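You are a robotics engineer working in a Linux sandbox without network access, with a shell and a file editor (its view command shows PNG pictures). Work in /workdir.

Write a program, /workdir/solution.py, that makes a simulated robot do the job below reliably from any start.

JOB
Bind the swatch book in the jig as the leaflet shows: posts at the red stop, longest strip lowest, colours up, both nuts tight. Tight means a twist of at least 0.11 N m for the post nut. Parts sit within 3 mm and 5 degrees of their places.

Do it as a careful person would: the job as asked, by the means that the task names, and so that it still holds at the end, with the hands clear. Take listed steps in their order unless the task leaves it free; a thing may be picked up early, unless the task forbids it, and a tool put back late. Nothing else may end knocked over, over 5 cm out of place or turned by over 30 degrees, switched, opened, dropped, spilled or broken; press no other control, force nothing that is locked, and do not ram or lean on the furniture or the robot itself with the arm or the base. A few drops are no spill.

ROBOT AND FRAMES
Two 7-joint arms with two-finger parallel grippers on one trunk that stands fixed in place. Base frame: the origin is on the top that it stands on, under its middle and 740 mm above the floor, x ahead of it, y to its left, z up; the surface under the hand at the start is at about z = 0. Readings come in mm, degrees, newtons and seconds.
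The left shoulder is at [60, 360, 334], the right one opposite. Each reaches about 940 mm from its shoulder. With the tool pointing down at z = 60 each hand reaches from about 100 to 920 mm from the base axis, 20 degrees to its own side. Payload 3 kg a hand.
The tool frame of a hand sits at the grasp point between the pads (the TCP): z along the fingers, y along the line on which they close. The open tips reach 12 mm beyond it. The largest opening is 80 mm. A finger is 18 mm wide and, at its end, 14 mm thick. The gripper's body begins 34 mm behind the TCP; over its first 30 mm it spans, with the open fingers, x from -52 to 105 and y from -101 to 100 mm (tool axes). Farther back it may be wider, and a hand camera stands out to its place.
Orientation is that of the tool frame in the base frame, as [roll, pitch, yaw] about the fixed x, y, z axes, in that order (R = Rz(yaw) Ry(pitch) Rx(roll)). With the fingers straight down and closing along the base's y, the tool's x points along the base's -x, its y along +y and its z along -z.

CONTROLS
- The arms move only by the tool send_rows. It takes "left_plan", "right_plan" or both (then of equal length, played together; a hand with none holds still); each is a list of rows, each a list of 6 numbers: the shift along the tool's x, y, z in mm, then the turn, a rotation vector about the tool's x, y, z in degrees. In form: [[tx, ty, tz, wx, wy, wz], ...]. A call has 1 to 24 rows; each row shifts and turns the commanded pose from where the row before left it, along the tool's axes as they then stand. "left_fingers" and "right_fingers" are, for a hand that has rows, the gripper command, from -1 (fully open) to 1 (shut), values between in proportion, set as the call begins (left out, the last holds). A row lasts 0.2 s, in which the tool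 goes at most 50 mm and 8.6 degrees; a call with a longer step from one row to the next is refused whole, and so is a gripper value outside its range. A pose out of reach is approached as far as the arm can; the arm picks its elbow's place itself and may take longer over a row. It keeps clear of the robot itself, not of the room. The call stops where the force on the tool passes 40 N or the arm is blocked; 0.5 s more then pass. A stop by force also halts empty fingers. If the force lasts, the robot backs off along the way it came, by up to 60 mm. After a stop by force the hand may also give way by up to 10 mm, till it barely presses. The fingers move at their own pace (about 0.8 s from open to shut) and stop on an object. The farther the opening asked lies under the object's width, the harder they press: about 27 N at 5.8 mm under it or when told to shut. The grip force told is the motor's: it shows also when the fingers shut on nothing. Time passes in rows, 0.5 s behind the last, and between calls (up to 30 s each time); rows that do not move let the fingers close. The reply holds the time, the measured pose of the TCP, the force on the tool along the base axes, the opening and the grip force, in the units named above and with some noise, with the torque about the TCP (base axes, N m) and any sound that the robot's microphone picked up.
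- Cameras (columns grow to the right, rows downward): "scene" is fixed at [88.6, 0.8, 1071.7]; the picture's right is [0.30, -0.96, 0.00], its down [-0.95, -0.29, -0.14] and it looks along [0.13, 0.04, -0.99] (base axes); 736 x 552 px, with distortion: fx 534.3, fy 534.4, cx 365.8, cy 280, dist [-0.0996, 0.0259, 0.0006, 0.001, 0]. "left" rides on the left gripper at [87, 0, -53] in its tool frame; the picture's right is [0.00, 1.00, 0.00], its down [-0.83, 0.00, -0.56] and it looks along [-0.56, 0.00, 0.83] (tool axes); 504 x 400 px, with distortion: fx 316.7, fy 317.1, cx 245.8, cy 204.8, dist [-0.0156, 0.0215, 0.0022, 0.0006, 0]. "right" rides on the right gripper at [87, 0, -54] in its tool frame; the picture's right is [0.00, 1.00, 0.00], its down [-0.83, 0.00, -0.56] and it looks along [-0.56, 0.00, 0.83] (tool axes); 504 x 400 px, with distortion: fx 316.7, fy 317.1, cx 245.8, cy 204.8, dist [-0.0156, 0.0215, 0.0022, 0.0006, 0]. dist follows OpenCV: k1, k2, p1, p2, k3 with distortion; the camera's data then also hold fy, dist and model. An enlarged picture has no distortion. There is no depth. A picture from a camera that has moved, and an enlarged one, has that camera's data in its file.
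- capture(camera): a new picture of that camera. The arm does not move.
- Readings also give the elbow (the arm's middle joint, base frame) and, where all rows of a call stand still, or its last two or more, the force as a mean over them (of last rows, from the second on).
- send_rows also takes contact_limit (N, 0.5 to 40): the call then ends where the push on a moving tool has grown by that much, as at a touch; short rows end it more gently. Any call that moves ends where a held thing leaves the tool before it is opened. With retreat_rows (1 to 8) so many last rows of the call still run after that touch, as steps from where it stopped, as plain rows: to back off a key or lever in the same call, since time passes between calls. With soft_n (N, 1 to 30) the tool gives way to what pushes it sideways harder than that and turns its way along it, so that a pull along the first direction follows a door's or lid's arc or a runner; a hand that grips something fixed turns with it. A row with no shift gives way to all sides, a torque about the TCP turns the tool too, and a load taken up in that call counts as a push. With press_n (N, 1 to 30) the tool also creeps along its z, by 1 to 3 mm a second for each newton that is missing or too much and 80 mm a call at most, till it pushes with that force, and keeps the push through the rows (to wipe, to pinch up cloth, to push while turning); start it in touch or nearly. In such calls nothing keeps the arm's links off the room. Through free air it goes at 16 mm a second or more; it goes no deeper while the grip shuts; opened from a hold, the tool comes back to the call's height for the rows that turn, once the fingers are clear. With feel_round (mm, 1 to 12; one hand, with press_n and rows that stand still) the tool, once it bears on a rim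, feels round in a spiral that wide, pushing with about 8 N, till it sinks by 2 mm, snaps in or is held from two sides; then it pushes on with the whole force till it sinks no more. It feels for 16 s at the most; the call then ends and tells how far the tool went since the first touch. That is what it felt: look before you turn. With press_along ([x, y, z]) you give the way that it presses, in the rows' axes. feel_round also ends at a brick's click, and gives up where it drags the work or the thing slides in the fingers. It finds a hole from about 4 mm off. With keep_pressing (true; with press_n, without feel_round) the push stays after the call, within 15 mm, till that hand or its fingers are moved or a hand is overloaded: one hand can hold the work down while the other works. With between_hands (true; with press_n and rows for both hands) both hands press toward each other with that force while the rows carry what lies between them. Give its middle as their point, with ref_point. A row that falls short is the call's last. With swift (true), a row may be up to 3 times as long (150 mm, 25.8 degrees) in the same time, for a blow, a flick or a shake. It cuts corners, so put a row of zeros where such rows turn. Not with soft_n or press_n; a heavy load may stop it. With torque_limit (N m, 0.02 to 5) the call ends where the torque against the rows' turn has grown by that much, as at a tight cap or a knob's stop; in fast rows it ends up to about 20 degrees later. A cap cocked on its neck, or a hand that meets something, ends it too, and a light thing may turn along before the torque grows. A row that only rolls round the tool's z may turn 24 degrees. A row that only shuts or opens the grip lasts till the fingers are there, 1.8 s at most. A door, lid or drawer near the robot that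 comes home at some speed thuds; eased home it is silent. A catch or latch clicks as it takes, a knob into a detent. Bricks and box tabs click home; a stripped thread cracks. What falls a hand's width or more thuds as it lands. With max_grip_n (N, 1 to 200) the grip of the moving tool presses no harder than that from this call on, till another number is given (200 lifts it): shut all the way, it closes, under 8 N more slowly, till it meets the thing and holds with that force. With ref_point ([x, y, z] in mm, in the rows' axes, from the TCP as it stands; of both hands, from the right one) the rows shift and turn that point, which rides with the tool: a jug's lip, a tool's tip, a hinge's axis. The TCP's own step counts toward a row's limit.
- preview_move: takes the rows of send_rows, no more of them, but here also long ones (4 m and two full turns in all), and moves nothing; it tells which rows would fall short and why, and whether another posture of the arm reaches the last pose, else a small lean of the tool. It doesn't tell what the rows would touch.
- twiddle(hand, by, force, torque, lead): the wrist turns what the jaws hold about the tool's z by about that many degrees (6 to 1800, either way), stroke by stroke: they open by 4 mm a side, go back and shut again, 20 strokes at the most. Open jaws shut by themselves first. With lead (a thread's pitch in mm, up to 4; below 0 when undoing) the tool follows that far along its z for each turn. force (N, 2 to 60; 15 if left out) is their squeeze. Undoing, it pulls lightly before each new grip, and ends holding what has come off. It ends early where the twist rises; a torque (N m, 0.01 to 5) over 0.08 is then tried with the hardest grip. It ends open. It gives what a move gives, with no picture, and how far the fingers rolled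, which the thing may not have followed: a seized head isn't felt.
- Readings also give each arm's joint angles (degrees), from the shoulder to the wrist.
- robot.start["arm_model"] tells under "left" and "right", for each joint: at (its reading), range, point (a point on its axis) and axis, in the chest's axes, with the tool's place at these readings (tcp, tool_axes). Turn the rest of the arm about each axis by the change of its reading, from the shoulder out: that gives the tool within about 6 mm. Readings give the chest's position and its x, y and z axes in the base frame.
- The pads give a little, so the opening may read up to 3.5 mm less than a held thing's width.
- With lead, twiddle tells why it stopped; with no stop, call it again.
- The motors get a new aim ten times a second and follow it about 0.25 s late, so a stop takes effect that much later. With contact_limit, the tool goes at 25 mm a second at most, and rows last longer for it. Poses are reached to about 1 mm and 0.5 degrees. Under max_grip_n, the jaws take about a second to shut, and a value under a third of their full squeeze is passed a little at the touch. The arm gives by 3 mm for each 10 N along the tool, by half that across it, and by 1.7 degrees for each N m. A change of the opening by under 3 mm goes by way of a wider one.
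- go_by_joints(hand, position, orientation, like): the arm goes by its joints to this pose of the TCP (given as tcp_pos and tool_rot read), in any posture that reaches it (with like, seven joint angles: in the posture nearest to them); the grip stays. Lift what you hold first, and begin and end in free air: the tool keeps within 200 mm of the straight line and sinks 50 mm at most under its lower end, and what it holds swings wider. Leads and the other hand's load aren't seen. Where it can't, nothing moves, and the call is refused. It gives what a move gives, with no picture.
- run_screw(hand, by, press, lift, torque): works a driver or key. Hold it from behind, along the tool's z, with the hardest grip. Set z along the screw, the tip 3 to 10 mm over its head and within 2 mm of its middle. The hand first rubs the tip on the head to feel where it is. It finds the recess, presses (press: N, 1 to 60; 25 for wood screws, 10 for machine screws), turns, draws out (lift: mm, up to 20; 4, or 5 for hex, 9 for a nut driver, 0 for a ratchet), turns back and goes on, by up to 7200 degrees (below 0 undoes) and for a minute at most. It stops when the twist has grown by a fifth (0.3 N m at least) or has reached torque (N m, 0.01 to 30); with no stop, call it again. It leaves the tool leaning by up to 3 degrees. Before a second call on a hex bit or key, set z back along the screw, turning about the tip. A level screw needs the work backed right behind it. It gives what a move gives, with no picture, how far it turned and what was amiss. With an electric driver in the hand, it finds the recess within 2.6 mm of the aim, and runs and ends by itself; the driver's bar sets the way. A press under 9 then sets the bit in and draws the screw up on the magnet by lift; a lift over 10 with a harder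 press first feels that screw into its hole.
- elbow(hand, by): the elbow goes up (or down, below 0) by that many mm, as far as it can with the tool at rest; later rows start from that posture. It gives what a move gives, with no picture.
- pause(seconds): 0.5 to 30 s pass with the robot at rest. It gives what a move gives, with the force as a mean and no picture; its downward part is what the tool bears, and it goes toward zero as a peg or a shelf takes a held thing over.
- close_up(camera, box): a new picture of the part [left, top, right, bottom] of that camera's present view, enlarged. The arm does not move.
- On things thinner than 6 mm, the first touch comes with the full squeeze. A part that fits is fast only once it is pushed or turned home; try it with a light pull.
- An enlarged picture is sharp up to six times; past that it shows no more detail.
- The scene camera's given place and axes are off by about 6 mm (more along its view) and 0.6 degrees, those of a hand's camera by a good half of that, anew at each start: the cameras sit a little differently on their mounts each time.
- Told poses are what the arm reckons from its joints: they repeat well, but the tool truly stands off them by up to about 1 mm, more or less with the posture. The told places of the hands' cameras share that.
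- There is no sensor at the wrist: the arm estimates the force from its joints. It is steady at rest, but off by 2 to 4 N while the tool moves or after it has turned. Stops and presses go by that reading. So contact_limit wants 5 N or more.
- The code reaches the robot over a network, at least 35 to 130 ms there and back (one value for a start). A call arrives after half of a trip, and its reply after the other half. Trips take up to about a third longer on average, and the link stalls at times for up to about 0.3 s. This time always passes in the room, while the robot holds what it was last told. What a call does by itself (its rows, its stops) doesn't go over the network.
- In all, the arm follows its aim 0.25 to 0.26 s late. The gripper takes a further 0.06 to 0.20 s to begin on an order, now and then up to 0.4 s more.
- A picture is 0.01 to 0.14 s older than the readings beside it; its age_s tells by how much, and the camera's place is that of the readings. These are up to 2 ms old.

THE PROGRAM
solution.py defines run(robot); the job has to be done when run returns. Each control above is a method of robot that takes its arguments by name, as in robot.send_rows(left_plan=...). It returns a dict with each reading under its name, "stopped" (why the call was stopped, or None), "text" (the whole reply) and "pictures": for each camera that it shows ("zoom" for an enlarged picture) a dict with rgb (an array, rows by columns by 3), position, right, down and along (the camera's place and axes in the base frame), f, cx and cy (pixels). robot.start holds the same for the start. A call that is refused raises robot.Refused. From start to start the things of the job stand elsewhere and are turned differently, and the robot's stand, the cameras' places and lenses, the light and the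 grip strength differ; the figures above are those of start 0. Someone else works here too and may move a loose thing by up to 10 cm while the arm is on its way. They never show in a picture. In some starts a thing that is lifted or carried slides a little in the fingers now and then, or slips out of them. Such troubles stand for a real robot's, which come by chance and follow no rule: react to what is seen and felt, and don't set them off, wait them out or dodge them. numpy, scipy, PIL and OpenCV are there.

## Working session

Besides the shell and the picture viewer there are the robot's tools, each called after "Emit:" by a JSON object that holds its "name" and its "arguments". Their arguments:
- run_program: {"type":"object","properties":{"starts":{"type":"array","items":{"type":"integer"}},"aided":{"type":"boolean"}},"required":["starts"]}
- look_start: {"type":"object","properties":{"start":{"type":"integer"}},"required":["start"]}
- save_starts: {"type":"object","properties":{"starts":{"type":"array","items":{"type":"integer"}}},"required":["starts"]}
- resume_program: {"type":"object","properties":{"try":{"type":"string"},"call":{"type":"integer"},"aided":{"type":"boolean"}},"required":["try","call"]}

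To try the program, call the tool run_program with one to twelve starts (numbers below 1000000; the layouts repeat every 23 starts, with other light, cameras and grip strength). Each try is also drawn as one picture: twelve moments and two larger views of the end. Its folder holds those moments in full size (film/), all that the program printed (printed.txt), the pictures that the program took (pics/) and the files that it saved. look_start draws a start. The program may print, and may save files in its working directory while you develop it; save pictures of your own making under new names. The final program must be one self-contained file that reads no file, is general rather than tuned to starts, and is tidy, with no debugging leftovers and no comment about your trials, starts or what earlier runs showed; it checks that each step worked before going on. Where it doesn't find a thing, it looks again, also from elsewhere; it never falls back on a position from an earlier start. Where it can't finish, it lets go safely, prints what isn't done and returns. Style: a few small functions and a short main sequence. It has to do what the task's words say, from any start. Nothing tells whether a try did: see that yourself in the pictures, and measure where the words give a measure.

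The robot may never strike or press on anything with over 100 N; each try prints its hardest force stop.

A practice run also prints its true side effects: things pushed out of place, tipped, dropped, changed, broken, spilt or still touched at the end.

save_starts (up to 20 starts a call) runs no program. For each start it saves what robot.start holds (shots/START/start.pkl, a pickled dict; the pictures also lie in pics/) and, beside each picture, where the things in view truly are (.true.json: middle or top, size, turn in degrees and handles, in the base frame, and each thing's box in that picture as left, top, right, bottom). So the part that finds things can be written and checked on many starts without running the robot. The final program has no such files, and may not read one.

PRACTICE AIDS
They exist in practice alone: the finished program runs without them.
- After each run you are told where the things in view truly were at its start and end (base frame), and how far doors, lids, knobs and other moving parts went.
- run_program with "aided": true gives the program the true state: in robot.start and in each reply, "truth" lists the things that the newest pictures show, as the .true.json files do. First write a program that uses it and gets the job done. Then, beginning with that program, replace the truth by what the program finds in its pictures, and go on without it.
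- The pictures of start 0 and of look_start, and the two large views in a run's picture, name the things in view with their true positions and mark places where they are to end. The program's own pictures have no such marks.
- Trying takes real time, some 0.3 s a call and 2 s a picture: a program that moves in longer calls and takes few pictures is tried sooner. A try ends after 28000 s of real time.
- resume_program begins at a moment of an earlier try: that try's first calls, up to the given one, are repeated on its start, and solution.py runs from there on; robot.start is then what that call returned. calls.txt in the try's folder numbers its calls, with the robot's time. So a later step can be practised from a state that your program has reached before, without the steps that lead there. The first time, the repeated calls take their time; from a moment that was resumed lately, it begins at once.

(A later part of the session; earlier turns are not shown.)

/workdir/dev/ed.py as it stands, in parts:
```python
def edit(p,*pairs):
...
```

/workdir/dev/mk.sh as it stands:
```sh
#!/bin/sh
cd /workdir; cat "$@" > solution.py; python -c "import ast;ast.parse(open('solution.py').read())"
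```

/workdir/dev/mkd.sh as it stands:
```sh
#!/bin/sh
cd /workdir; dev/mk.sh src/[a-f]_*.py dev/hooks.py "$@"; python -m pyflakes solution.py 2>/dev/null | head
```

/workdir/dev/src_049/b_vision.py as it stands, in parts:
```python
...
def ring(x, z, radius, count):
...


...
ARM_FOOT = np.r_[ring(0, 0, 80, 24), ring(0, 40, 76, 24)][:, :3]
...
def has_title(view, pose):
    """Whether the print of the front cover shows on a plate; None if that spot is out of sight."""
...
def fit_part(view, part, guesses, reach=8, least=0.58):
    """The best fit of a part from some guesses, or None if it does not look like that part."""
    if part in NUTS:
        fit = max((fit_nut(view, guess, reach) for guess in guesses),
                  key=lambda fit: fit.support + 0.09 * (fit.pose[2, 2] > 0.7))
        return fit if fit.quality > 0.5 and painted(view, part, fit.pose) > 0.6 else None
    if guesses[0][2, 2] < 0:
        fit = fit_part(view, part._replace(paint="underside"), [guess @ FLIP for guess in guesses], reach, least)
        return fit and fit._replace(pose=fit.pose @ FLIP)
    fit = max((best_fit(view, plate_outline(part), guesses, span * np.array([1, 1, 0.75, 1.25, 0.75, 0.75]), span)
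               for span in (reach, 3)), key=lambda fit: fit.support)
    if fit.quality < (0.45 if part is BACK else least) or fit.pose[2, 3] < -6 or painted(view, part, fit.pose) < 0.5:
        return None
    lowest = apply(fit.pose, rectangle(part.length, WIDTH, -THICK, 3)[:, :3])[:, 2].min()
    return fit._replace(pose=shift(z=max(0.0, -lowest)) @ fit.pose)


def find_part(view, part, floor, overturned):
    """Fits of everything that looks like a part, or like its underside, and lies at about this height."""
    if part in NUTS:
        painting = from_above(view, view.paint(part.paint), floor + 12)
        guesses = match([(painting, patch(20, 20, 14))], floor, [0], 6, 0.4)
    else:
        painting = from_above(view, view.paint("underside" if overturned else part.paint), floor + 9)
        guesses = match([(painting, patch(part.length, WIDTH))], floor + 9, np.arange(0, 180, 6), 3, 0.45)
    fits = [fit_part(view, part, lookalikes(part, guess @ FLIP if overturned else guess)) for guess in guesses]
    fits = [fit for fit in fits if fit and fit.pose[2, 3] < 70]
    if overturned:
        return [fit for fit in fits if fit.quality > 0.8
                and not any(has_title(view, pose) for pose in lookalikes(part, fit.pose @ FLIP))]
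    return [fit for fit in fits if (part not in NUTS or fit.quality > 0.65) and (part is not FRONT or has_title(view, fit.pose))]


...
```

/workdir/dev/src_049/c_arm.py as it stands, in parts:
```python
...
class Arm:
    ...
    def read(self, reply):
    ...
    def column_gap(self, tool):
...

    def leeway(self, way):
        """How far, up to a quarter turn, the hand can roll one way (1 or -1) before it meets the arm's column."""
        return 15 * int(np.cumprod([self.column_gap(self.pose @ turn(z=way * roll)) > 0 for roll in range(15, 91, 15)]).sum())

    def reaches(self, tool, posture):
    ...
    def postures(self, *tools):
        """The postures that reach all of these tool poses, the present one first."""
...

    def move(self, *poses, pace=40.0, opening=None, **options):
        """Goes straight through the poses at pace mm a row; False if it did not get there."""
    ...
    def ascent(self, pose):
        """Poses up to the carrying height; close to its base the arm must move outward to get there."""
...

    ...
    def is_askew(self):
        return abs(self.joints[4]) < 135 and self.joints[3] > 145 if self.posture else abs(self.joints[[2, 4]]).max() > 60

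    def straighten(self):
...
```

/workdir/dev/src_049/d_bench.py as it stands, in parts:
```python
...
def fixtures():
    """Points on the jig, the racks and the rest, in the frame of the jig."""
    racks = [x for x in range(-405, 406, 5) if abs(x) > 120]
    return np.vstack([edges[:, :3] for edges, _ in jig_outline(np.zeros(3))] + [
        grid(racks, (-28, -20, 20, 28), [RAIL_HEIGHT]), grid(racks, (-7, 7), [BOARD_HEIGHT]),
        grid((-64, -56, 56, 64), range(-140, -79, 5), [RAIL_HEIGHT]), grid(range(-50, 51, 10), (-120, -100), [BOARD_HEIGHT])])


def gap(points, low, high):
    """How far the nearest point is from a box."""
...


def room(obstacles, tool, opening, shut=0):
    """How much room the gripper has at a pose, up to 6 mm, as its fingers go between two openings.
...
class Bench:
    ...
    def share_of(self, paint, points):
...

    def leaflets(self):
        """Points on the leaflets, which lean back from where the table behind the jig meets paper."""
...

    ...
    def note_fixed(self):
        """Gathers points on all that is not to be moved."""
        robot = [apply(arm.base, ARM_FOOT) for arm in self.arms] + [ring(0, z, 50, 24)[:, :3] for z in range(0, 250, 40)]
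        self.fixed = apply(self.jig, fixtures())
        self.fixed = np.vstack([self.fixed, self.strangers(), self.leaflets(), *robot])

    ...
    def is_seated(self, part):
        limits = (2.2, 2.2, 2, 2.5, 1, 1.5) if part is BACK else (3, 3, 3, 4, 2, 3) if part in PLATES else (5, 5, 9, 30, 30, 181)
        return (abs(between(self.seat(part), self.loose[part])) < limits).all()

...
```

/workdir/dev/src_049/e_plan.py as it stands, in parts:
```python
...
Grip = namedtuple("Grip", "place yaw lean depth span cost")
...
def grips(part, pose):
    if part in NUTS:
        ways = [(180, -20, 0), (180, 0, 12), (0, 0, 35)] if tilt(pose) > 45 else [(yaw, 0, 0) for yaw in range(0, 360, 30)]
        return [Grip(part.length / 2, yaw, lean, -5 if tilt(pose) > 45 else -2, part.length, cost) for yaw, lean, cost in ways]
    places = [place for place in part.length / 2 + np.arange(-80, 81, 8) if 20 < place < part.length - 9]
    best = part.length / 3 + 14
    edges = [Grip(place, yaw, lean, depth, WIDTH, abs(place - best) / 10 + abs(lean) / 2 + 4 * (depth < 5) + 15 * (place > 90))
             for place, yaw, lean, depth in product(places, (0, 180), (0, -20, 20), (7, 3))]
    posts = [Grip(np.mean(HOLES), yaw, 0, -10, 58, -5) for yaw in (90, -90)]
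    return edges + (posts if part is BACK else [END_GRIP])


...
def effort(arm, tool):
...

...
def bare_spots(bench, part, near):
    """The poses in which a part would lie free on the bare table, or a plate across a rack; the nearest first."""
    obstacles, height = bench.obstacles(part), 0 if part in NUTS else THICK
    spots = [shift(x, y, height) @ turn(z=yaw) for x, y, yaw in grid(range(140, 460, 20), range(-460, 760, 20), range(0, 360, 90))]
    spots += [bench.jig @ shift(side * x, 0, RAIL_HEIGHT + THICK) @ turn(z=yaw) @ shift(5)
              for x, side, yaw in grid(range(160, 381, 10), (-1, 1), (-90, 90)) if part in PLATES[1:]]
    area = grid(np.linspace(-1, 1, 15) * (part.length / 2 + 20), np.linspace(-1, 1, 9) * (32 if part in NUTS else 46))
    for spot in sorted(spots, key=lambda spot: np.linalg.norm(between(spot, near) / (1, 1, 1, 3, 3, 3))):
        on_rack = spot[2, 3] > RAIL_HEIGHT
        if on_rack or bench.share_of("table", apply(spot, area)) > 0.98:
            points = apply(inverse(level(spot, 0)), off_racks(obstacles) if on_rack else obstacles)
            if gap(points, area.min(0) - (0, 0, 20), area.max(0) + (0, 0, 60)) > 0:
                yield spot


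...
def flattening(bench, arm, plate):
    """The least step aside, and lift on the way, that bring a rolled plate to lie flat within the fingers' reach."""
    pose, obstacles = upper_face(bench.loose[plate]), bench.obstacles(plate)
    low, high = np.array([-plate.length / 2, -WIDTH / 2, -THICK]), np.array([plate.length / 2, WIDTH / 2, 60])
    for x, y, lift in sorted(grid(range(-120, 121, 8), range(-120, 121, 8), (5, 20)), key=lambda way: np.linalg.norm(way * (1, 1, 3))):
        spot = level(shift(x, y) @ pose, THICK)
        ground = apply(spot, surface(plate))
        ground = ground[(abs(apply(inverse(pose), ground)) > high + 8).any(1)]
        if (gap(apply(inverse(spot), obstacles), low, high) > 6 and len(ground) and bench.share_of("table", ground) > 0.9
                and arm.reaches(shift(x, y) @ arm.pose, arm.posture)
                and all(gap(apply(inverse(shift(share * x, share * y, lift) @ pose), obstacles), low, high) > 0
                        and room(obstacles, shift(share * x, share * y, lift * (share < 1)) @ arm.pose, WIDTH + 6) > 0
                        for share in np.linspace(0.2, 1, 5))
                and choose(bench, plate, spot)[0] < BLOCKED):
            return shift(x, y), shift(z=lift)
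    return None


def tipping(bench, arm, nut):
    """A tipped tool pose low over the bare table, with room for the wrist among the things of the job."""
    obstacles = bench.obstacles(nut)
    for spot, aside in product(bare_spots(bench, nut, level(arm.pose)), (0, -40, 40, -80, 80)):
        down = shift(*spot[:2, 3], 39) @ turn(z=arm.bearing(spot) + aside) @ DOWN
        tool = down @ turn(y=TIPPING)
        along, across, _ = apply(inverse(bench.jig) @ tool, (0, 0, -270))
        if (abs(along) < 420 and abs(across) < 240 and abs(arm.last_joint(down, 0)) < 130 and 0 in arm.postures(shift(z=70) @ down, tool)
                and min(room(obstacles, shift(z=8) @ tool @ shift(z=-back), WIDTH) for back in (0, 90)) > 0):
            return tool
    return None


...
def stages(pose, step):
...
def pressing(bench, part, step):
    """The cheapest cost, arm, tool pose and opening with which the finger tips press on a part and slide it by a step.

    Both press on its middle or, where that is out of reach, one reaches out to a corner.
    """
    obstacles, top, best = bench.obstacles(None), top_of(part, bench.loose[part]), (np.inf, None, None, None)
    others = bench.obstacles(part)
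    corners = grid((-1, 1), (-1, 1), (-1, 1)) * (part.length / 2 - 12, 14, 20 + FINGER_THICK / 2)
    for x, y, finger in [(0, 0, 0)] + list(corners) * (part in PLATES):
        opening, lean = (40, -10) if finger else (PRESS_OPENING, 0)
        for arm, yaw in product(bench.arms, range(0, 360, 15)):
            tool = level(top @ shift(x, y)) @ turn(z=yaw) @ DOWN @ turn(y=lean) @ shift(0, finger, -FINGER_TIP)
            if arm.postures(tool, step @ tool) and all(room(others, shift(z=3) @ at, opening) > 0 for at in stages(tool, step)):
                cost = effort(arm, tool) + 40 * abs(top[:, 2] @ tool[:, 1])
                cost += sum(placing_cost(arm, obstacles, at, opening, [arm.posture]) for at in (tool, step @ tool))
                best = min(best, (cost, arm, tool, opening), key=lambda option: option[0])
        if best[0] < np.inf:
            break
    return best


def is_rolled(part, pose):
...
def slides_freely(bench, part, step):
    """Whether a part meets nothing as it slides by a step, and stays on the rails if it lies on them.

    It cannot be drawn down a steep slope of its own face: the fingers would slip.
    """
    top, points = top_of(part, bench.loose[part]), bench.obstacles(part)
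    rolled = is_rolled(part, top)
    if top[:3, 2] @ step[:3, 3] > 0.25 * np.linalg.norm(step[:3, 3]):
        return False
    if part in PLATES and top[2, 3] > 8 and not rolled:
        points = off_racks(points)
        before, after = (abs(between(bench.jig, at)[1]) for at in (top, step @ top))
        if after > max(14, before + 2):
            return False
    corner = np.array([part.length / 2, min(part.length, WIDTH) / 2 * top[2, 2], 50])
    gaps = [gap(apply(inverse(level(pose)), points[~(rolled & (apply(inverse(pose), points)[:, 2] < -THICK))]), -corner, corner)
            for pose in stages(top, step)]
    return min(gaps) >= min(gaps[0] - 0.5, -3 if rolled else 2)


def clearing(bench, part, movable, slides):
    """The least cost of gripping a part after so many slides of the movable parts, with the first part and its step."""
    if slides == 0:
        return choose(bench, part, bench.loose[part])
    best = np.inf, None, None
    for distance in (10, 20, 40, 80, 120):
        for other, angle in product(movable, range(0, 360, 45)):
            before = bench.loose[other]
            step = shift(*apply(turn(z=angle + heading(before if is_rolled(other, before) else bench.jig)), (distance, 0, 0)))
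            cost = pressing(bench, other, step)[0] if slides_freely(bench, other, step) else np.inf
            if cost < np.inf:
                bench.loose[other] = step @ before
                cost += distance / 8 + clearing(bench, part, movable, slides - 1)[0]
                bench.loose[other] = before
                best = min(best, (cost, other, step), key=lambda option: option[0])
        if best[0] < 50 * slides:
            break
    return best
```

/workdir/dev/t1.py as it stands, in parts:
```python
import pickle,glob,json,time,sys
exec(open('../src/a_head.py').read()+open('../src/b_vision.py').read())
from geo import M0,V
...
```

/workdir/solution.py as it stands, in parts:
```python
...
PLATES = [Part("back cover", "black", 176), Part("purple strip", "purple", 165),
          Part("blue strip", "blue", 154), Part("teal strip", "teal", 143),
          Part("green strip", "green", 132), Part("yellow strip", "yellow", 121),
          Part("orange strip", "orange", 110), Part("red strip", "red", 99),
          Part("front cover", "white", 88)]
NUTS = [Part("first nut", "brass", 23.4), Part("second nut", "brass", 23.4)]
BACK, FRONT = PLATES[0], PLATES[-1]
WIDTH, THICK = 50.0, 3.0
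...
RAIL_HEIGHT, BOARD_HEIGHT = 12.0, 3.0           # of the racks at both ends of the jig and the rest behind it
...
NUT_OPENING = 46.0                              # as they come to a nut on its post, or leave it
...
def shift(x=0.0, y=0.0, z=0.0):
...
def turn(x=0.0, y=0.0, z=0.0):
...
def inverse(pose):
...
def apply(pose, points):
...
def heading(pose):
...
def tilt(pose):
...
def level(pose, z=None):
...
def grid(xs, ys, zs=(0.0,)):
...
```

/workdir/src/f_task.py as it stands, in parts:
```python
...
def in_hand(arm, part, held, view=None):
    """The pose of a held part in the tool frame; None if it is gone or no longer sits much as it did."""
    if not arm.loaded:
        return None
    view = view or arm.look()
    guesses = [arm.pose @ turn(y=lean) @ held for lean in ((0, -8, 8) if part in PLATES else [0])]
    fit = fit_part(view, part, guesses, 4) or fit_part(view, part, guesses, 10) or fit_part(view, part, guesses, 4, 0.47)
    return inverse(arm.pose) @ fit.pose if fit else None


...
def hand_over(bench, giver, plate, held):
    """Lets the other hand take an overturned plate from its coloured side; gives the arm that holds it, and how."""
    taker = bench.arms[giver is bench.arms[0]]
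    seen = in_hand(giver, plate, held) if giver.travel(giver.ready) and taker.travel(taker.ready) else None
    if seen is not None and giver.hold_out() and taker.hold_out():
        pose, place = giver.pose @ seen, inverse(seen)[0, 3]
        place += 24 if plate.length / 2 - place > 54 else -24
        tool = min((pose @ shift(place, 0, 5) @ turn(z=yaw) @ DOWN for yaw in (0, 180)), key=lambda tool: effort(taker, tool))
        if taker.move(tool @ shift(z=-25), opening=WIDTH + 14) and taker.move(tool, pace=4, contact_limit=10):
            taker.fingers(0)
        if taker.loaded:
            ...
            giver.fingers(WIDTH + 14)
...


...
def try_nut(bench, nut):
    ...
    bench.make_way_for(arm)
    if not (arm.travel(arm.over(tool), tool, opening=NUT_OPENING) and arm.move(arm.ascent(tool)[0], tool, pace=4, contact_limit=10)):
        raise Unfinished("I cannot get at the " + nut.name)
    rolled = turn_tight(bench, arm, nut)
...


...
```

```bash
cd /workdir && python - <<'E'
import sys;sys.path.insert(0,'dev')
from ed import *
edit('src/b_vision.py','''    return [fit for fit in fits if (part not in NUTS or fit.quality > 0.65) and (part is not FRONT or has_title(view, fit.pose))]
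''','''    return [fit for fit in fits
            if (part not in NUTS or fit.quality > 0.65) and (part is not FRONT or has_title(view, fit.pose))]
''')
edit('src/c_arm.py','''        return 15 * int(np.cumprod([self.column_gap(self.pose @ turn(z=way * roll)) > 0 for roll in range(15, 91, 15)]).sum())
''','''        free = [self.column_gap(self.pose @ turn(z=way * roll)) > 0 for roll in range(15, 91, 15)]
        return 15 * (free + [False]).index(False)
''','''        return abs(self.joints[4]) < 135 and self.joints[3] > 145 if self.posture else abs(self.joints[[2, 4]]).max() > 60
''','''        if self.posture:
            return abs(self.joints[4]) < 135 and self.joints[3] > 145
        return abs(self.joints[[2, 4]]).max() > 60
''')
edit('src/d_bench.py','''[RAIL_HEIGHT]), grid(range(-50, 51, 10), (-120, -100)''','''[RAIL_HEIGHT]),
        grid(range(-50, 51, 10), (-120, -100)''',
'''        robot = [apply(arm.base, ARM_FOOT) for arm in self.arms] + [ring(0, z, 50, 24)[:, :3] for z in range(0, 250, 40)]
''','''        feet = [apply(arm.base, ARM_FOOT) for arm in self.arms]
        trunk = [ring(0, z, 50, 24)[:, :3] for z in range(0, 250, 40)]
''','self.leaflets(), *robot])','self.leaflets(), *feet, *trunk])',
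'''        limits = (2.2, 2.2, 2, 2.5, 1, 1.5) if part is BACK else (3, 3, 3, 4, 2, 3) if part in PLATES else (5, 5, 9, 30, 30, 181)
''','''        limits = ((2.2, 2.2, 2, 2.5, 1, 1.5) if part is BACK else
                  (3, 3, 3, 4, 2, 3) if part in PLATES else (5, 5, 9, 30, 30, 181))
''')
edit('src/e_plan.py','''    if part in NUTS:
        ways = [(180, -20, 0), (180, 0, 12), (0, 0, 35)] if tilt(pose) > 45 else [(yaw, 0, 0) for yaw in range(0, 360, 30)]
        return [Grip(part.length / 2, yaw, lean, -5 if tilt(pose) > 45 else -2, part.length, cost) for yaw, lean, cost in ways]
''','''    if part in NUTS and tilt(pose) > 45:
        return [Grip(part.length / 2, yaw, lean, -5, part.length, cost)
                for yaw, lean, cost in ((180, -20, 0), (180, 0, 12), (0, 0, 35))]
    if part in NUTS:
        return [Grip(part.length / 2, yaw, 0, -2, part.length, 0) for yaw in range(0, 360, 30)]
''','''    edges = [Grip(place, yaw, lean, depth, WIDTH, abs(place - best)''','''    edges = [Grip(place, yaw, lean, depth, WIDTH,
                  abs(place - best)''',
'''    spots = [shift(x, y, height) @ turn(z=yaw) for x, y, yaw''','''    spots = [shift(x, y, height) @ turn(z=yaw)
             for x, y, yaw''',
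'''    for x, y, lift in sorted(grid(range(-120, 121, 8), range(-120, 121, 8), (5, 20)), key=lambda way: np.linalg.norm(way * (1, 1, 3))):
''','''    ways = grid(range(-120, 121, 8), range(-120, 121, 8), (5, 20))
    for x, y, lift in sorted(ways, key=lambda way: np.linalg.norm(way * (1, 1, 3))):
''','''> 6 and len(ground) and bench.share_of("table", ground) > 0.9
                and arm.reaches''','''> 6
                and len(ground) and bench.share_of("table", ground) > 0.9
                and arm.reaches''',
'''< 130 and 0 in arm.postures(shift(z=70) @ down, tool)
''','''< 130
                and 0 in arm.postures(shift(z=70) @ down, tool)
''','''            if arm.postures(tool, step @ tool) and all(room(others, shift(z=3) @ at, opening) > 0 for at in stages(tool, step)):
''','''            if (arm.postures(tool, step @ tool)
                    and all(room(others, shift(z=3) @ at, opening) > 0 for at in stages(tool, step))):
''','''    gaps = [gap(apply(inverse(level(pose)), points[~(rolled & (apply(inverse(pose), points)[:, 2] < -THICK))]), -corner, corner)
            for pose in stages(top, step)]
''','''    gaps = []
    for pose in stages(top, step):
        beneath = rolled & (apply(inverse(pose), points)[:, 2] < -THICK)
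        gaps.append(gap(apply(inverse(level(pose)), points[~beneath]), -corner, corner))
''','''            step = shift(*apply(turn(z=angle + heading(before if is_rolled(other, before) else bench.jig)), (distance, 0, 0)))
''','''            way = turn(z=angle + heading(before if is_rolled(other, before) else bench.jig))
            step = shift(*apply(way, (distance, 0, 0)))
''')
edit('src/f_task.py','''    fit = fit_part(view, part, guesses, 4) or fit_part(view, part, guesses, 10) or fit_part(view, part, guesses, 4, 0.47)
''','''    fit = (fit_part(view, part, guesses, 4) or fit_part(view, part, guesses, 10)
           or fit_part(view, part, guesses, 4, least=0.47))
''','''for yaw in (0, 180)), key=lambda tool: effort(taker, tool))''','''for yaw in (0, 180)),
                   key=lambda tool: effort(taker, tool))''',
'''opening=NUT_OPENING) and arm.move(arm.ascent(tool)[0]''','''opening=NUT_OPENING)
            and arm.move(arm.ascent(tool)[0]''')
E
cat > dev/undef.py <<'E'
import symtable,builtins,sys
s=open('/workdir/solution.py').read();top=symtable.symtable(s,'s','exec')
known={x.get_name() for x in top.get_symbols() if x.is_assigned() or x.is_imported() or x.is_namespace()}|set(dir(builtins))
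def walk(t):
    for x in t.get_symbols():
        if x.is_global() and x.is_referenced() and x.get_name() not in known:print('undefined',x.get_name(),'in',t.get_name())
        if t.get_type()=='function' and x.is_local() and not x.is_referenced() and x.get_name() not in('_','.0') and not any(x.get_name() in [y.get_name() for y in c.get_symbols()] for c in t.get_children()):print('unused',x.get_name(),'in',t.get_name())
    for c in t.get_children():walk(c)
walk(top)
E
dev/mk.sh src/[a-f]_*.py; python dev/undef.py; awk 'length>120' solution.py | wc -l; python dev/t5.py 044_start26 | head -14; dev/mkd.sh; rm -rf dev/src_049; cp -r src dev/src_049
```

```text
unused z in polygon
unused spacing in polygon
unused x in silhouette
unused s in genexpr
unused plate in hole_places
unused eye in lambda
unused eye in lambda
unused tool in finger_blocks
unused opening in finger_blocks
unused view in best_fit
unused outline in best_fit
unused doubt in best_fit
unused reach in best_fit
unused middle in lookalikes
unused self in leeway
unused way in leeway
unused tools in postures
unused start in move
unused but in obstacles
unused taken in find
unused overturned in find
unused x in search
unused z in search
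unused lean in search
unused best in grips
unused seat in placings
unused held in placings
unused height in bare_spots
unused pose in stages
unused step in stages
unused held in in_hand
unused middle in look_at_book
unused height in lay_in_jig
0
== 044_start26 [268.8 399.9   0.   90.1   0. ] leaf [[517, -620], [515, -540], [515, -460], [515, -380], [515, -300], [515, -220], [607, -140], [602, -60], [605, 90], [500, 170], [497, 250], [495, 330], [490, 410], [487, 490], [487, 570]]
   back c [427 599   5 -91   2] 7.5 l (np.float64(42.0), 90, 0, -10) {0} tilt 2
   purple [ 336  -11   10 -160   14] 63.3 r (np.float64(74.5), 180, 0, 7) {0} tilt 3
   blue s [ 226  805   13 -171   22] 66.4 l (np.float64(37.0), 180, 0, 7) {0} tilt 3
   teal s [ 267  624   10 -180    1] 11.2 l (np.float64(31.5), 180, 0, 7) {0, -1} tilt 1
   green  [265 711  10 179   1] 16.8 l (np.float64(26.0), 180, 0, 7) {0} tilt 1
   yellow [268 174  14 180   1] 1091.6 l (np.float64(20.5), 180, 0, 7) {1} tilt 1
   orange [ 265  108   14 -180    2] 14.5 l (np.float64(55.0), 180, 0, 7) {0, 1} tilt 2
   red st [269 549  13 180   1] 18.9 l (np.float64(49.5), 180, 0, 3) {1, -1} tilt 1
   front  [ 381  288    8 -167    0] 14.0 l (np.float64(44.0), 180, 0, 7) {0, 1} tilt 0
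   first  [368 143   0   0   0] 6.3 l (11.7, 0, 0, -2) {0, 1} tilt 0
   second [440 204   0   0   0] 12.4 l (11.7, 0, 0, -2) {0} tilt 0
```

```bash
cd /workdir && diff -r src dev/src_049 && dev/mkd.sh && python dev/undef.py | grep undefined; tail -5 solution.py; ls runs | tail -3
```

```text
undefined _CALLER in _note
_run = run
def run(robot):
    t = _time.process_time()
    try: _run(_Spy(robot))
    finally: dbg('cpu', _time.process_time() - t)
046_start55
047_start55
048_start55
```

```bash
cd /workdir && grep -n "_CALLER" dev/hooks.py | cut -c1-200
```

```text
41:        who = _CALLER.f_code.co_name + ' ' + fr.f_locals['part'].name + ' UNDER' * (fr.f_locals['part'].paint == 'underside')
43:        if who.startswith('sight') and _CALLER.f_locals['part'].name != fr.f_locals['part'].name: return
56:    if _sys._getframe(1).f_code.co_name != 'fit_part': _fp.__globals__['_CALLER'] = _sys._getframe(1)
```

Emit:
{"name": "run_program", "arguments": {"starts": [78,47,28,52,30,37,44,58]}}

```text
start 78: the program ran to its end; ended at 1202 s after 425 calls; force stops 1, the hardest at 40 N; side effects: none; picture: runs/049_start78/film.png
truly, at the start (base frame, mm): back cover middle [353.0, 261.0, 28.0], turned -60.0 degrees; colour strip middle [182.0, -58.0, 12.0], turned 11.0 degrees; colour strip middle [181.0, 735.0, 12.0], turned 3.0 degrees; colour strip middle [220.0, 575.0, 14.0], turned 0.0 degrees; colour strip middle [216.0, 644.0, 14.0], turned -2.0 degrees; colour strip middle [216.0, 131.0, 14.0], turned -2.0 degrees; colour strip middle [220.0, 50.0, 14.0], turned 0.0 degrees; colour strip middle [220.0, 500.0, 14.0], turned 0.0 degrees; front cover middle [83.0, 243.0, 2.0], turned 6.0 degrees; post nut middle [330.0, 130.0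, 12.0], turned 137.0 degrees; post nut middle [444.0, 116.0, 12.0], turned 131.0 degrees; green ink can middle [585.0, 20.0, 46.0], turned -87.0 degrees; orange ink can middle [595.0, -115.0, 46.0], turned -80.0 degrees; leaflet middle [562.0, 361.0, 133.0], turned -90.0 degrees; keeper bar middle [285.0, -160.0, 15.0], turned 0.0 degrees; thumb nut middle [350.0, -240.0, 13.0], turned 180.0 degrees
truly, at the end (base frame, mm): back cover middle [221.0, 350.0, 35.0], turned -90.0 degrees; colour strip middle [379.0, 0.0, 2.0], turned 180.0 degrees; colour strip middle [181.0, 735.0, 12.0], turned 3.0 degrees; colour strip middle [220.0, 575.0, 14.0], turned 0.0 degrees; colour strip middle [216.0, 644.0, 14.0], turned -2.0 degrees; colour strip middle [216.0, 131.0, 14.0], turned -2.0 degrees; colour strip middle [220.0, 50.0, 14.0], turned 0.0 degrees; colour strip middle [220.0, 500.0, 14.0], turned 0.0 degrees; front cover middle [83.0, 243.0, 2.0], turned 6.0 degrees; post nut middle [330.0, 130.0, 12.0], turned 137.0 degrees; post nut middle [444.0, 116.0, 12.0], turned 131.0 degrees; rubber wheel middle [353.0, -641.0, 22.0], turned -90.0 degrees; brush wheel middle [353.0, -561.0, 22.0], turned -90.0 degrees; leaflet middle [554.0, -440.0, 133.0], turned -90.0 degrees
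Stopped at: purple strip (I could not bring it to its place). Not done: purple strip, blue strip, teal strip, green strip, yellow strip, orange strip, red strip, front cover, first nut, second nut, tightening the nuts.

start 47: the program ran to its end; ended at 899 s after 363 calls; force stops 0; side effects: none; picture: runs/049_start47/film.png
truly, at the start (base frame, mm): back cover middle [428.0, 146.0, 25.0], turned -100.0 degrees; colour strip middle [308.0, -374.0, 13.0], turned 6.0 degrees; colour strip middle [281.0, 376.0, 14.0], turned -7.0 degrees; colour strip middle [236.0, 231.0, 12.0], turned 2.0 degrees; colour strip middle [270.0, 300.0, 14.0], turned 0.0 degrees; colour strip middle [270.0, -225.0, 14.0], turned 0.0 degrees; colour strip middle [270.0, -300.0, 14.0], turned 0.0 degrees; colour strip middle [259.0, 152.0, 14.0], turned 2.0 degrees; front cover middle [146.0, -68.0, 2.0], turned 29.0 degrees; post nut middle [440.0, -178.0, 12.0], turned 110.0 degrees; post nut middle [426.0, -296.0, 12.0], turned 31.0 degrees; leaflet middle [606.0, -17.0, 133.0], turned -91.0 degrees; green ink can middle [635.0, -330.0, 46.0], turned -87.0 degrees; orange ink can middle [645.0, -465.0, 46.0], turned -80.0 degrees
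truly, at the end (base frame, mm): back cover middle [270.0, -1.0, 35.0], turned -90.0 degrees; colour strip middle [271.0, 4.0, 22.0], turned -89.0 degrees; colour strip middle [271.0, 10.0, 24.0], turned -89.0 degrees; colour strip middle [271.0, 15.0, 27.0], turned -89.0 degrees; colour strip middle [270.0, 21.0, 30.0], turned -90.0 degrees; colour strip middle [270.0, 26.0, 33.0], turned -90.0 degrees; colour strip middle [270.0, 32.0, 36.0], turned -90.0 degrees; colour strip middle [270.0, 37.0, 39.0], turned -90.0 degrees; front cover middle [270.0, 43.0, 42.0], turned -90.0 degrees; post nut middle [270.0, 19.0, 55.0], turned -35.0 degrees; post nut middle [270.0, 71.0, 55.0], turned -169.0 degrees; plastic ball middle [197.0, -667.0, 16.0], turned -90.0 degrees; steel ball middle [197.0, -625.0, 16.0], turned -90.0 degrees; thumb nut middle [400.0, -658.0, 13.0], turned 180.0 degrees; thumb nut middle [400.0, -590.0, 13.0], turned 180.0 degrees; keeper bar middle [335.0, -510.0, 15.0], turned 0.0 degrees
The swatch book is bound.

start 28: the program crashed; ended at 513 s after 339 calls; force stops 0; side effects: book nut1 is still touched; picture: runs/049_start28/film.png
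truly, at the start (base frame, mm): back cover middle [414.0, 214.0, 19.0], turned -60.0 degrees; colour strip middle [390.0, -400.0, 2.0], turned 7.0 degrees; colour strip middle [386.0, 372.0, 2.0], turned 0.0 degrees; colour strip middle [270.0, 225.0, 14.0], turned 0.0 degrees; colour strip middle [270.0, 300.0, 14.0], turned 0.0 degrees; colour strip middle [267.0, -220.0, 14.0], turned 1.0 degrees; colour strip middle [270.0, -300.0, 14.0], turned 0.0 degrees; colour strip middle [270.0, 150.0, 14.0], turned 0.0 degrees; front cover middle [154.0, -83.0, 2.0], turned 5.0 degrees; post nut middle [411.0, -188.0, 12.0], turned 4.0 degrees; post nut middle [467.0, -313.0, 12.0], turned 127.0 degrees; leaflet middle [606.0, -14.0, 133.0], turned -88.0 degrees; green ink can middle [635.0, -330.0, 46.0], turned -87.0 degrees; orange ink can middle [645.0, -465.0, 46.0], turned -80.0 degrees
truly, at the end (base frame, mm): back cover middle [270.0, -1.0, 35.0], turned -90.0 degrees; colour strip middle [270.0, 5.0, 21.0], turned -89.0 degrees; colour strip middle [270.0, 11.0, 24.0], turned -89.0 degrees; colour strip middle [270.0, 16.0, 27.0], turned -90.0 degrees; colour strip middle [271.0, 22.0, 30.0], turned -90.0 degrees; colour strip middle [270.0, 27.0, 33.0], turned -90.0 degrees; colour strip middle [270.0, 32.0, 36.0], turned -90.0 degrees; colour strip middle [270.0, 37.0, 39.0], turned -89.0 degrees; front cover middle [270.0, 44.0, 42.0], turned -89.0 degrees; post nut middle [466.0, -312.0, 41.0], turned 128.0 degrees; green ink can middle [635.0, -330.0, 46.0], turned -87.0 degrees; orange ink can middle [645.0, -465.0, 46.0], turned -80.0 degrees; keeper bar middle [335.0, -510.0, 15.0], turned 0.0 degrees; thumb nut middle [400.0, -590.0, 13.0],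 turned -180.0 degrees; plastic ball middle [197.0, -667.0, 16.0], turned -90.0 degrees; steel ball middle [197.0, -625.0, 16.0], turned -90.0 degrees
Traceback (most recent call last):
  File "solution.py", line 1605, in run
    try: _run(_Spy(robot))
         ~~~~^^^^^^^^^^^^^
  File "solution.py", line 1518, in run
    bind(bench, part)
    ~~~~^^^^^^^^^^^^^
  File "solution.py", line 1598, in g
    r = f(*a, **k); dbg('>>', name, *[_show(x) for x in a if isinstance(x, (Arm, Part))], '->', _show(r)); return r
  File "solution.py", line 1485, in bind
    arm, held = fetch(bench, part)
                ~~~~~^^^^^^^^^^^^^
  File "solution.py", line 1293, in fetch
    held = pick(bench, arm, part, grip)
  File "solution.py", line 1598, in g
    r = f(*a, **k); dbg('>>', name, *[_show(x) for x in a if isinstance(x, (Arm, Part))], '->', _show(r)); return r
  File "solution.py", line 1239, in pick
    seen = in_hand(arm, part, held)
  File "solution.py", line 1190, in in_hand
    or fit_part(view, part, guesses, 4, least=0.47))
       ~~~~~~~~^^^^^^^^^^^^^^^^^^^^^^^^^^^^^^^^^^^^
TypeError: fit_part() got an unexpected keyword argument 'least'

start 52: the program ran to its end; ended at 1270 s after 544 calls; force stops 0; side effects: none; picture: runs/049_start52/film.png
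truly, at the start (base frame, mm): back cover middle [424.0, 259.0, 26.0], turned -86.0 degrees; colour strip middle [334.0, -102.0, 10.0], turned -10.0 degrees; colour strip middle [256.0, 678.0, 14.0], turned -1.0 degrees; colour strip middle [222.0, 531.0, 11.0], turned -1.0 degrees; colour strip middle [270.0, 600.0, 14.0], turned 0.0 degrees; colour strip middle [270.0, 75.0, 14.0], turned 0.0 degrees; colour strip middle [270.0, 0.0, 14.0], turned 0.0 degrees; colour strip middle [273.0, 458.0, 14.0], turned 3.0 degrees; front cover middle [243.0, 152.0, 13.0], turned 2.0 degrees; post nut middle [450.0, 120.0, 12.0], turned -175.0 degrees; post nut middle [377.0, 127.0, 12.0], turned -5.0 degrees; green ink can middle [635.0, -30.0, 46.0], turned -87.0 degrees; orange ink can middle [645.0, -165.0, 46.0], turned -80.0 degrees; leaflet middle [591.0, 291.0, 133.0], turned -89.0 degrees; keeper bar middle [335.0, -210.0, 15.0], turned 0.0 degrees
truly, at the end (base frame, mm): back cover middle [270.0, 299.0, 35.0], turned -90.0 degrees; colour strip middle [270.0, 304.0, 22.0], turned -90.0 degrees; colour strip middle [269.0, 310.0, 24.0], turned -90.0 degrees; colour strip middle [270.0, 315.0, 27.0], turned -90.0 degrees; colour strip middle [269.0, 321.0, 30.0], turned -90.0 degrees; colour strip middle [270.0, 326.0, 33.0], turned -90.0 degrees; colour strip middle [269.0, 332.0, 36.0], turned -90.0 degrees; colour strip middle [270.0, 337.0, 39.0], turned -90.0 degrees; front cover middle [270.0, 343.0, 42.0], turned -90.0 degrees; post nut middle [269.0, 371.0, 55.0], turned 4.0 degrees; post nut middle [270.0, 319.0, 55.0], turned -63.0 degrees; rubber wheel middle [403.0, -691.0, 22.0], turned -90.0 degrees; brush wheel middle [403.0, -611.0, 22.0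], turned -90.0 degrees
The swatch book is bound.

start 30: the program crashed; ended at 546 s after 328 calls; force stops 0; side effects: book red is still touched; picture: runs/049_start30/film.png
truly, at the start (base frame, mm): back cover middle [411.0, 401.0, 19.0], turned -43.0 degrees; colour strip middle [192.0, -101.0, 9.0], turned 18.0 degrees; colour strip middle [229.0, 697.0, 11.0], turned 5.0 degrees; colour strip middle [272.0, 532.0, 14.0], turned 0.0 degrees; colour strip middle [270.0, 600.0, 14.0], turned 0.0 degrees; colour strip middle [270.0, 75.0, 14.0], turned 0.0 degrees; colour strip middle [264.0, 8.0, 14.0], turned -2.0 degrees; colour strip middle [258.0, 449.0, 14.0], turned 5.0 degrees; front cover middle [270.0, 150.0, 14.0], turned 0.0 degrees; post nut middle [409.0, 153.0, 12.0], turned 79.0 degrees; post nut middle [361.0, 169.0, 12.0], turned 136.0 degrees; green ink can middle [635.0, -30.0, 46.0], turned -87.0 degrees; orange ink can middle [645.0, -165.0, 46.0], turned -80.0 degrees; leaflet middle [604.0, 300.0, 133.0], turned -90.0 degrees
truly, at the end (base frame, mm): back cover middle [269.0, 299.0, 35.0], turned -90.0 degrees; colour strip middle [270.0, 305.0, 22.0], turned -90.0 degrees; colour strip middle [270.0, 310.0, 25.0], turned -90.0 degrees; colour strip middle [269.0, 315.0, 28.0], turned -90.0 degrees; colour strip middle [269.0, 321.0, 31.0], turned -90.0 degrees; colour strip middle [269.0, 327.0, 34.0], turned -90.0 degrees; colour strip middle [270.0, 332.0, 37.0], turned -90.0 degrees; colour strip middle [269.0, 337.0, 49.0], turned -90.0 degrees; front cover middle [270.0, 150.0, 14.0], turned 0.0 degrees; post nut middle [409.0, 153.0, 12.0], turned 79.0 degrees; post nut middle [361.0, 169.0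, 12.0], turned 136.0 degrees; rubber wheel middle [403.0, -691.0, 22.0], turned -90.0 degrees; brush wheel middle [403.0, -611.0, 22.0], turned -90.0 degrees; leaflet middle [604.0, 300.0, 133.0], turned -90.0 degrees
Traceback (most recent call last):
  File "solution.py", line 1605, in run
    try: _run(_Spy(robot))
         ~~~~^^^^^^^^^^^^^
  File "solution.py", line 1518, in run
    bind(bench, part)
    ~~~~^^^^^^^^^^^^^
  File "solution.py", line 1598, in g
    r = f(*a, **k); dbg('>>', name, *[_show(x) for x in a if isinstance(x, (Arm, Part))], '->', _show(r)); return r
  File "solution.py", line 1487, in bind
    deliver(bench, arm, part, held)
    ~~~~~~~^^^^^^^^^^^^^^^^^^^^^^^^
  File "solution.py", line 1466, in deliver
    if seen is not None and put(bench, arm, part, seen):
                            ~~~^^^^^^^^^^^^^^^^^^^^^^^^
  File "solution.py", line 1598, in g
    r = f(*a, **k); dbg('>>', name, *[_show(x) for x in a if isinstance(x, (Arm, Part))], '->', _show(r)); return r
  File "solution.py", line 1406, in thread
    held = in_hand(arm, part, held)
  File "solution.py", line 1190, in in_hand
    or fit_part(view, part, guesses, 4, least=0.47))
       ~~~~~~~~^^^^^^^^^^^^^^^^^^^^^^^^^^^^^^^^^^^^
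TypeError: fit_part() got an unexpected keyword argument 'least'

start 37: the program ran to its end; ended at 1179 s after 495 calls; force stops 1, the hardest at 40 N; side effects: none; picture: runs/049_start37/film.png
truly, at the start (base frame, mm): back cover middle [404.0, 612.0, 19.0], turned -53.0 degrees; colour strip middle [179.0, -11.0, 2.0], turned -22.0 degrees; colour strip middle [356.0, 770.0, 9.0], turned -3.0 degrees; colour strip middle [270.0, 625.0, 14.0], turned 0.0 degrees; colour strip middle [270.0, 700.0, 14.0], turned 0.0 degrees; colour strip middle [270.0, 175.0, 14.0], turned 0.0 degrees; colour strip middle [268.0, 101.0, 14.0], turned -1.0 degrees; colour strip middle [270.0, 550.0, 14.0], turned 0.0 degrees; front cover middle [279.0, 251.0, 14.0], turned 1.0 degrees; post nut middle [516.0, 132.0, 12.0], turned 45.0 degrees; post nut middle [369.0, 233.0, 12.0], turned 16.0 degrees; green ink can middle [635.0, 70.0, 46.0], turned -87.0 degrees; orange ink can middle [645.0, -65.0, 46.0], turned -80.0 degrees; leaflet middle [597.0, 457.0, 133.0], turned -90.0 degrees; thumb nut middle [400.0, -190.0, 13.0], turned -180.0 degrees; keeper bar middle [335.0, -110.0, 15.0], turned 0.0 degrees
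truly, at the end (base frame, mm): back cover middle [270.0, 401.0, 35.0], turned -90.0 degrees; colour strip middle [269.0, 407.0, 21.0], turned -89.0 degrees; colour strip middle [270.0, 412.0, 24.0], turned -89.0 degrees; colour strip middle [270.0, 418.0, 27.0], turned -89.0 degrees; colour strip middle [270.0, 423.0, 30.0], turned -89.0 degrees; colour strip middle [269.0, 429.0, 33.0], turned -90.0 degrees; colour strip middle [269.0, 434.0, 36.0], turned -90.0 degrees; colour strip middle [270.0, 440.0, 39.0], turned -90.0 degrees; front cover middle [270.0, 445.0, 42.0], turned -90.0 degrees; post nut middle [270.0, 421.0, 55.0], turned -165.0 degrees; post nut middle [269.0, 473.0, 55.0], turned 109.0 degrees; rubber wheel middle [403.0, -591.0, 22.0], turned -90.0 degrees; brush wheel middle [403.0, -511.0, 22.0], turned -90.0 degrees
The swatch book is bound.

start 44: the program ran to its end; ended at 686 s after 328 calls; force stops 0; side effects: none; picture: runs/049_start44/film.png
truly, at the start (base frame, mm): back cover middle [392.0, 454.0, 31.0], turned -115.0 degrees; colour strip middle [355.0, 32.0, 9.0], turned 0.0 degrees; colour strip middle [199.0, 792.0, 9.0], turned 2.0 degrees; colour strip middle [242.0, 628.0, 13.0], turned 0.0 degrees; colour strip middle [270.0, 700.0, 14.0], turned 0.0 degrees; colour strip middle [270.0, 175.0, 14.0], turned 0.0 degrees; colour strip middle [270.0, 100.0, 14.0], turned 0.0 degrees; colour strip middle [187.0, 525.0, 2.0], turned 31.0 degrees; front cover middle [270.0, 250.0, 14.0], turned 0.0 degrees; post nut middle [361.0, 240.0, 12.0], turned 14.0 degrees; post nut middle [445.0, 135.0, 12.0], turned 13.0 degrees; green ink can middle [635.0, 70.0, 46.0], turned -87.0 degrees; orange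 ink can middle [645.0, -65.0, 46.0], turned -80.0 degrees; keeper bar middle [335.0, -110.0, 15.0], turned 0.0 degrees; thumb nut middle [400.0, -190.0, 13.0], turned -180.0 degrees; thumb nut middle [400.0, -258.0, 13.0], turned -180.0 degrees
truly, at the end (base frame, mm): back cover middle [270.0, 383.0, 36.0], turned 90.0 degrees; colour strip middle [355.0, 32.0, 9.0], turned 0.0 degrees; colour strip middle [199.0, 792.0, 9.0], turned 2.0 degrees; colour strip middle [242.0, 628.0, 13.0], turned 0.0 degrees; colour strip middle [270.0, 700.0, 14.0], turned 0.0 degrees; colour strip middle [270.0, 175.0, 14.0], turned 0.0 degrees; colour strip middle [270.0, 100.0, 14.0], turned 0.0 degrees; colour strip middle [187.0, 525.0, 2.0], turned 31.0 degrees; front cover middle [270.0, 250.0, 14.0], turned 0.0 degrees; post nut middle [361.0, 240.0, 12.0], turned 14.0 degrees; post nut middle [445.0, 135.0, 12.0], turned 13.0 degrees; rubber wheel middle [403.0, -591.0, 22.0], turned -90.0 degrees; brush wheel middle [403.0, -511.0, 22.0], turned -90.0 degrees
Stopped at: back cover (I could not bring it to its place). Not done: back cover, purple strip, blue strip, teal strip, green strip, yellow strip, orange strip, red strip, front cover, first nut, second nut, tightening the nuts.

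start 58: the program ran to its end; ended at 986 s after 331 calls; force stops 0; side effects: none; picture: runs/049_start58/film.png
truly, at the start (base frame, mm): back cover middle [440.0, 411.0, 19.0], turned 88.0 degrees; colour strip middle [272.0, -103.0, 13.0], turned 2.0 degrees; colour strip middle [354.0, 686.0, 9.0], turned -13.0 degrees; colour strip middle [270.0, 525.0, 14.0], turned 0.0 degrees; colour strip middle [270.0, 600.0, 14.0], turned 0.0 degrees; colour strip middle [270.0, 75.0, 14.0], turned 0.0 degrees; colour strip middle [267.0, 2.0, 14.0], turned -1.0 degrees; colour strip middle [303.0, 457.0, 13.0], turned 2.0 degrees; front cover middle [218.0, 157.0, 9.0], turned -8.0 degrees; post nut middle [386.0, 196.0, 12.0], turned 48.0 degrees; post nut middle [393.0, 124.0, 12.0], turned -91.0 degrees; green ink can middle [635.0, -30.0, 46.0], turned -87.0 degrees; orange ink can middle [645.0, -165.0, 46.0], turned -80.0 degrees; leaflet middle [604.0, 300.0, 133.0], turned -90.0 degrees
truly, at the end (base frame, mm): back cover middle [270.0, 300.0, 35.0], turned -90.0 degrees; colour strip middle [324.0, 312.0, 8.0], turned -92.0 degrees; colour strip middle [354.0, 686.0, 9.0], turned -13.0 degrees; colour strip middle [270.0, 525.0, 14.0], turned 0.0 degrees; colour strip middle [270.0, 600.0, 14.0], turned 0.0 degrees; colour strip middle [270.0, 75.0, 14.0], turned 0.0 degrees; colour strip middle [303.0, 457.0, 13.0], turned 2.0 degrees; front cover middle [218.0, 157.0, 9.0], turned -8.0 degrees; post nut middle [386.0, 196.0, 12.0], turned 48.0 degrees; post nut middle [393.0, 124.0, 12.0], turned -91.0 degrees; rubber wheel middle [403.0, -691.0, 22.0], turned -90.0 degrees; brush wheel middle [403.0, -611.0, 22.0],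 turned -90.0 degrees
Stopped at: purple strip (I could not bring it to its place). Not done: purple strip, blue strip, teal strip, green strip, yellow strip, orange strip, red strip, front cover, first nut, second nut, tightening the nuts.
```

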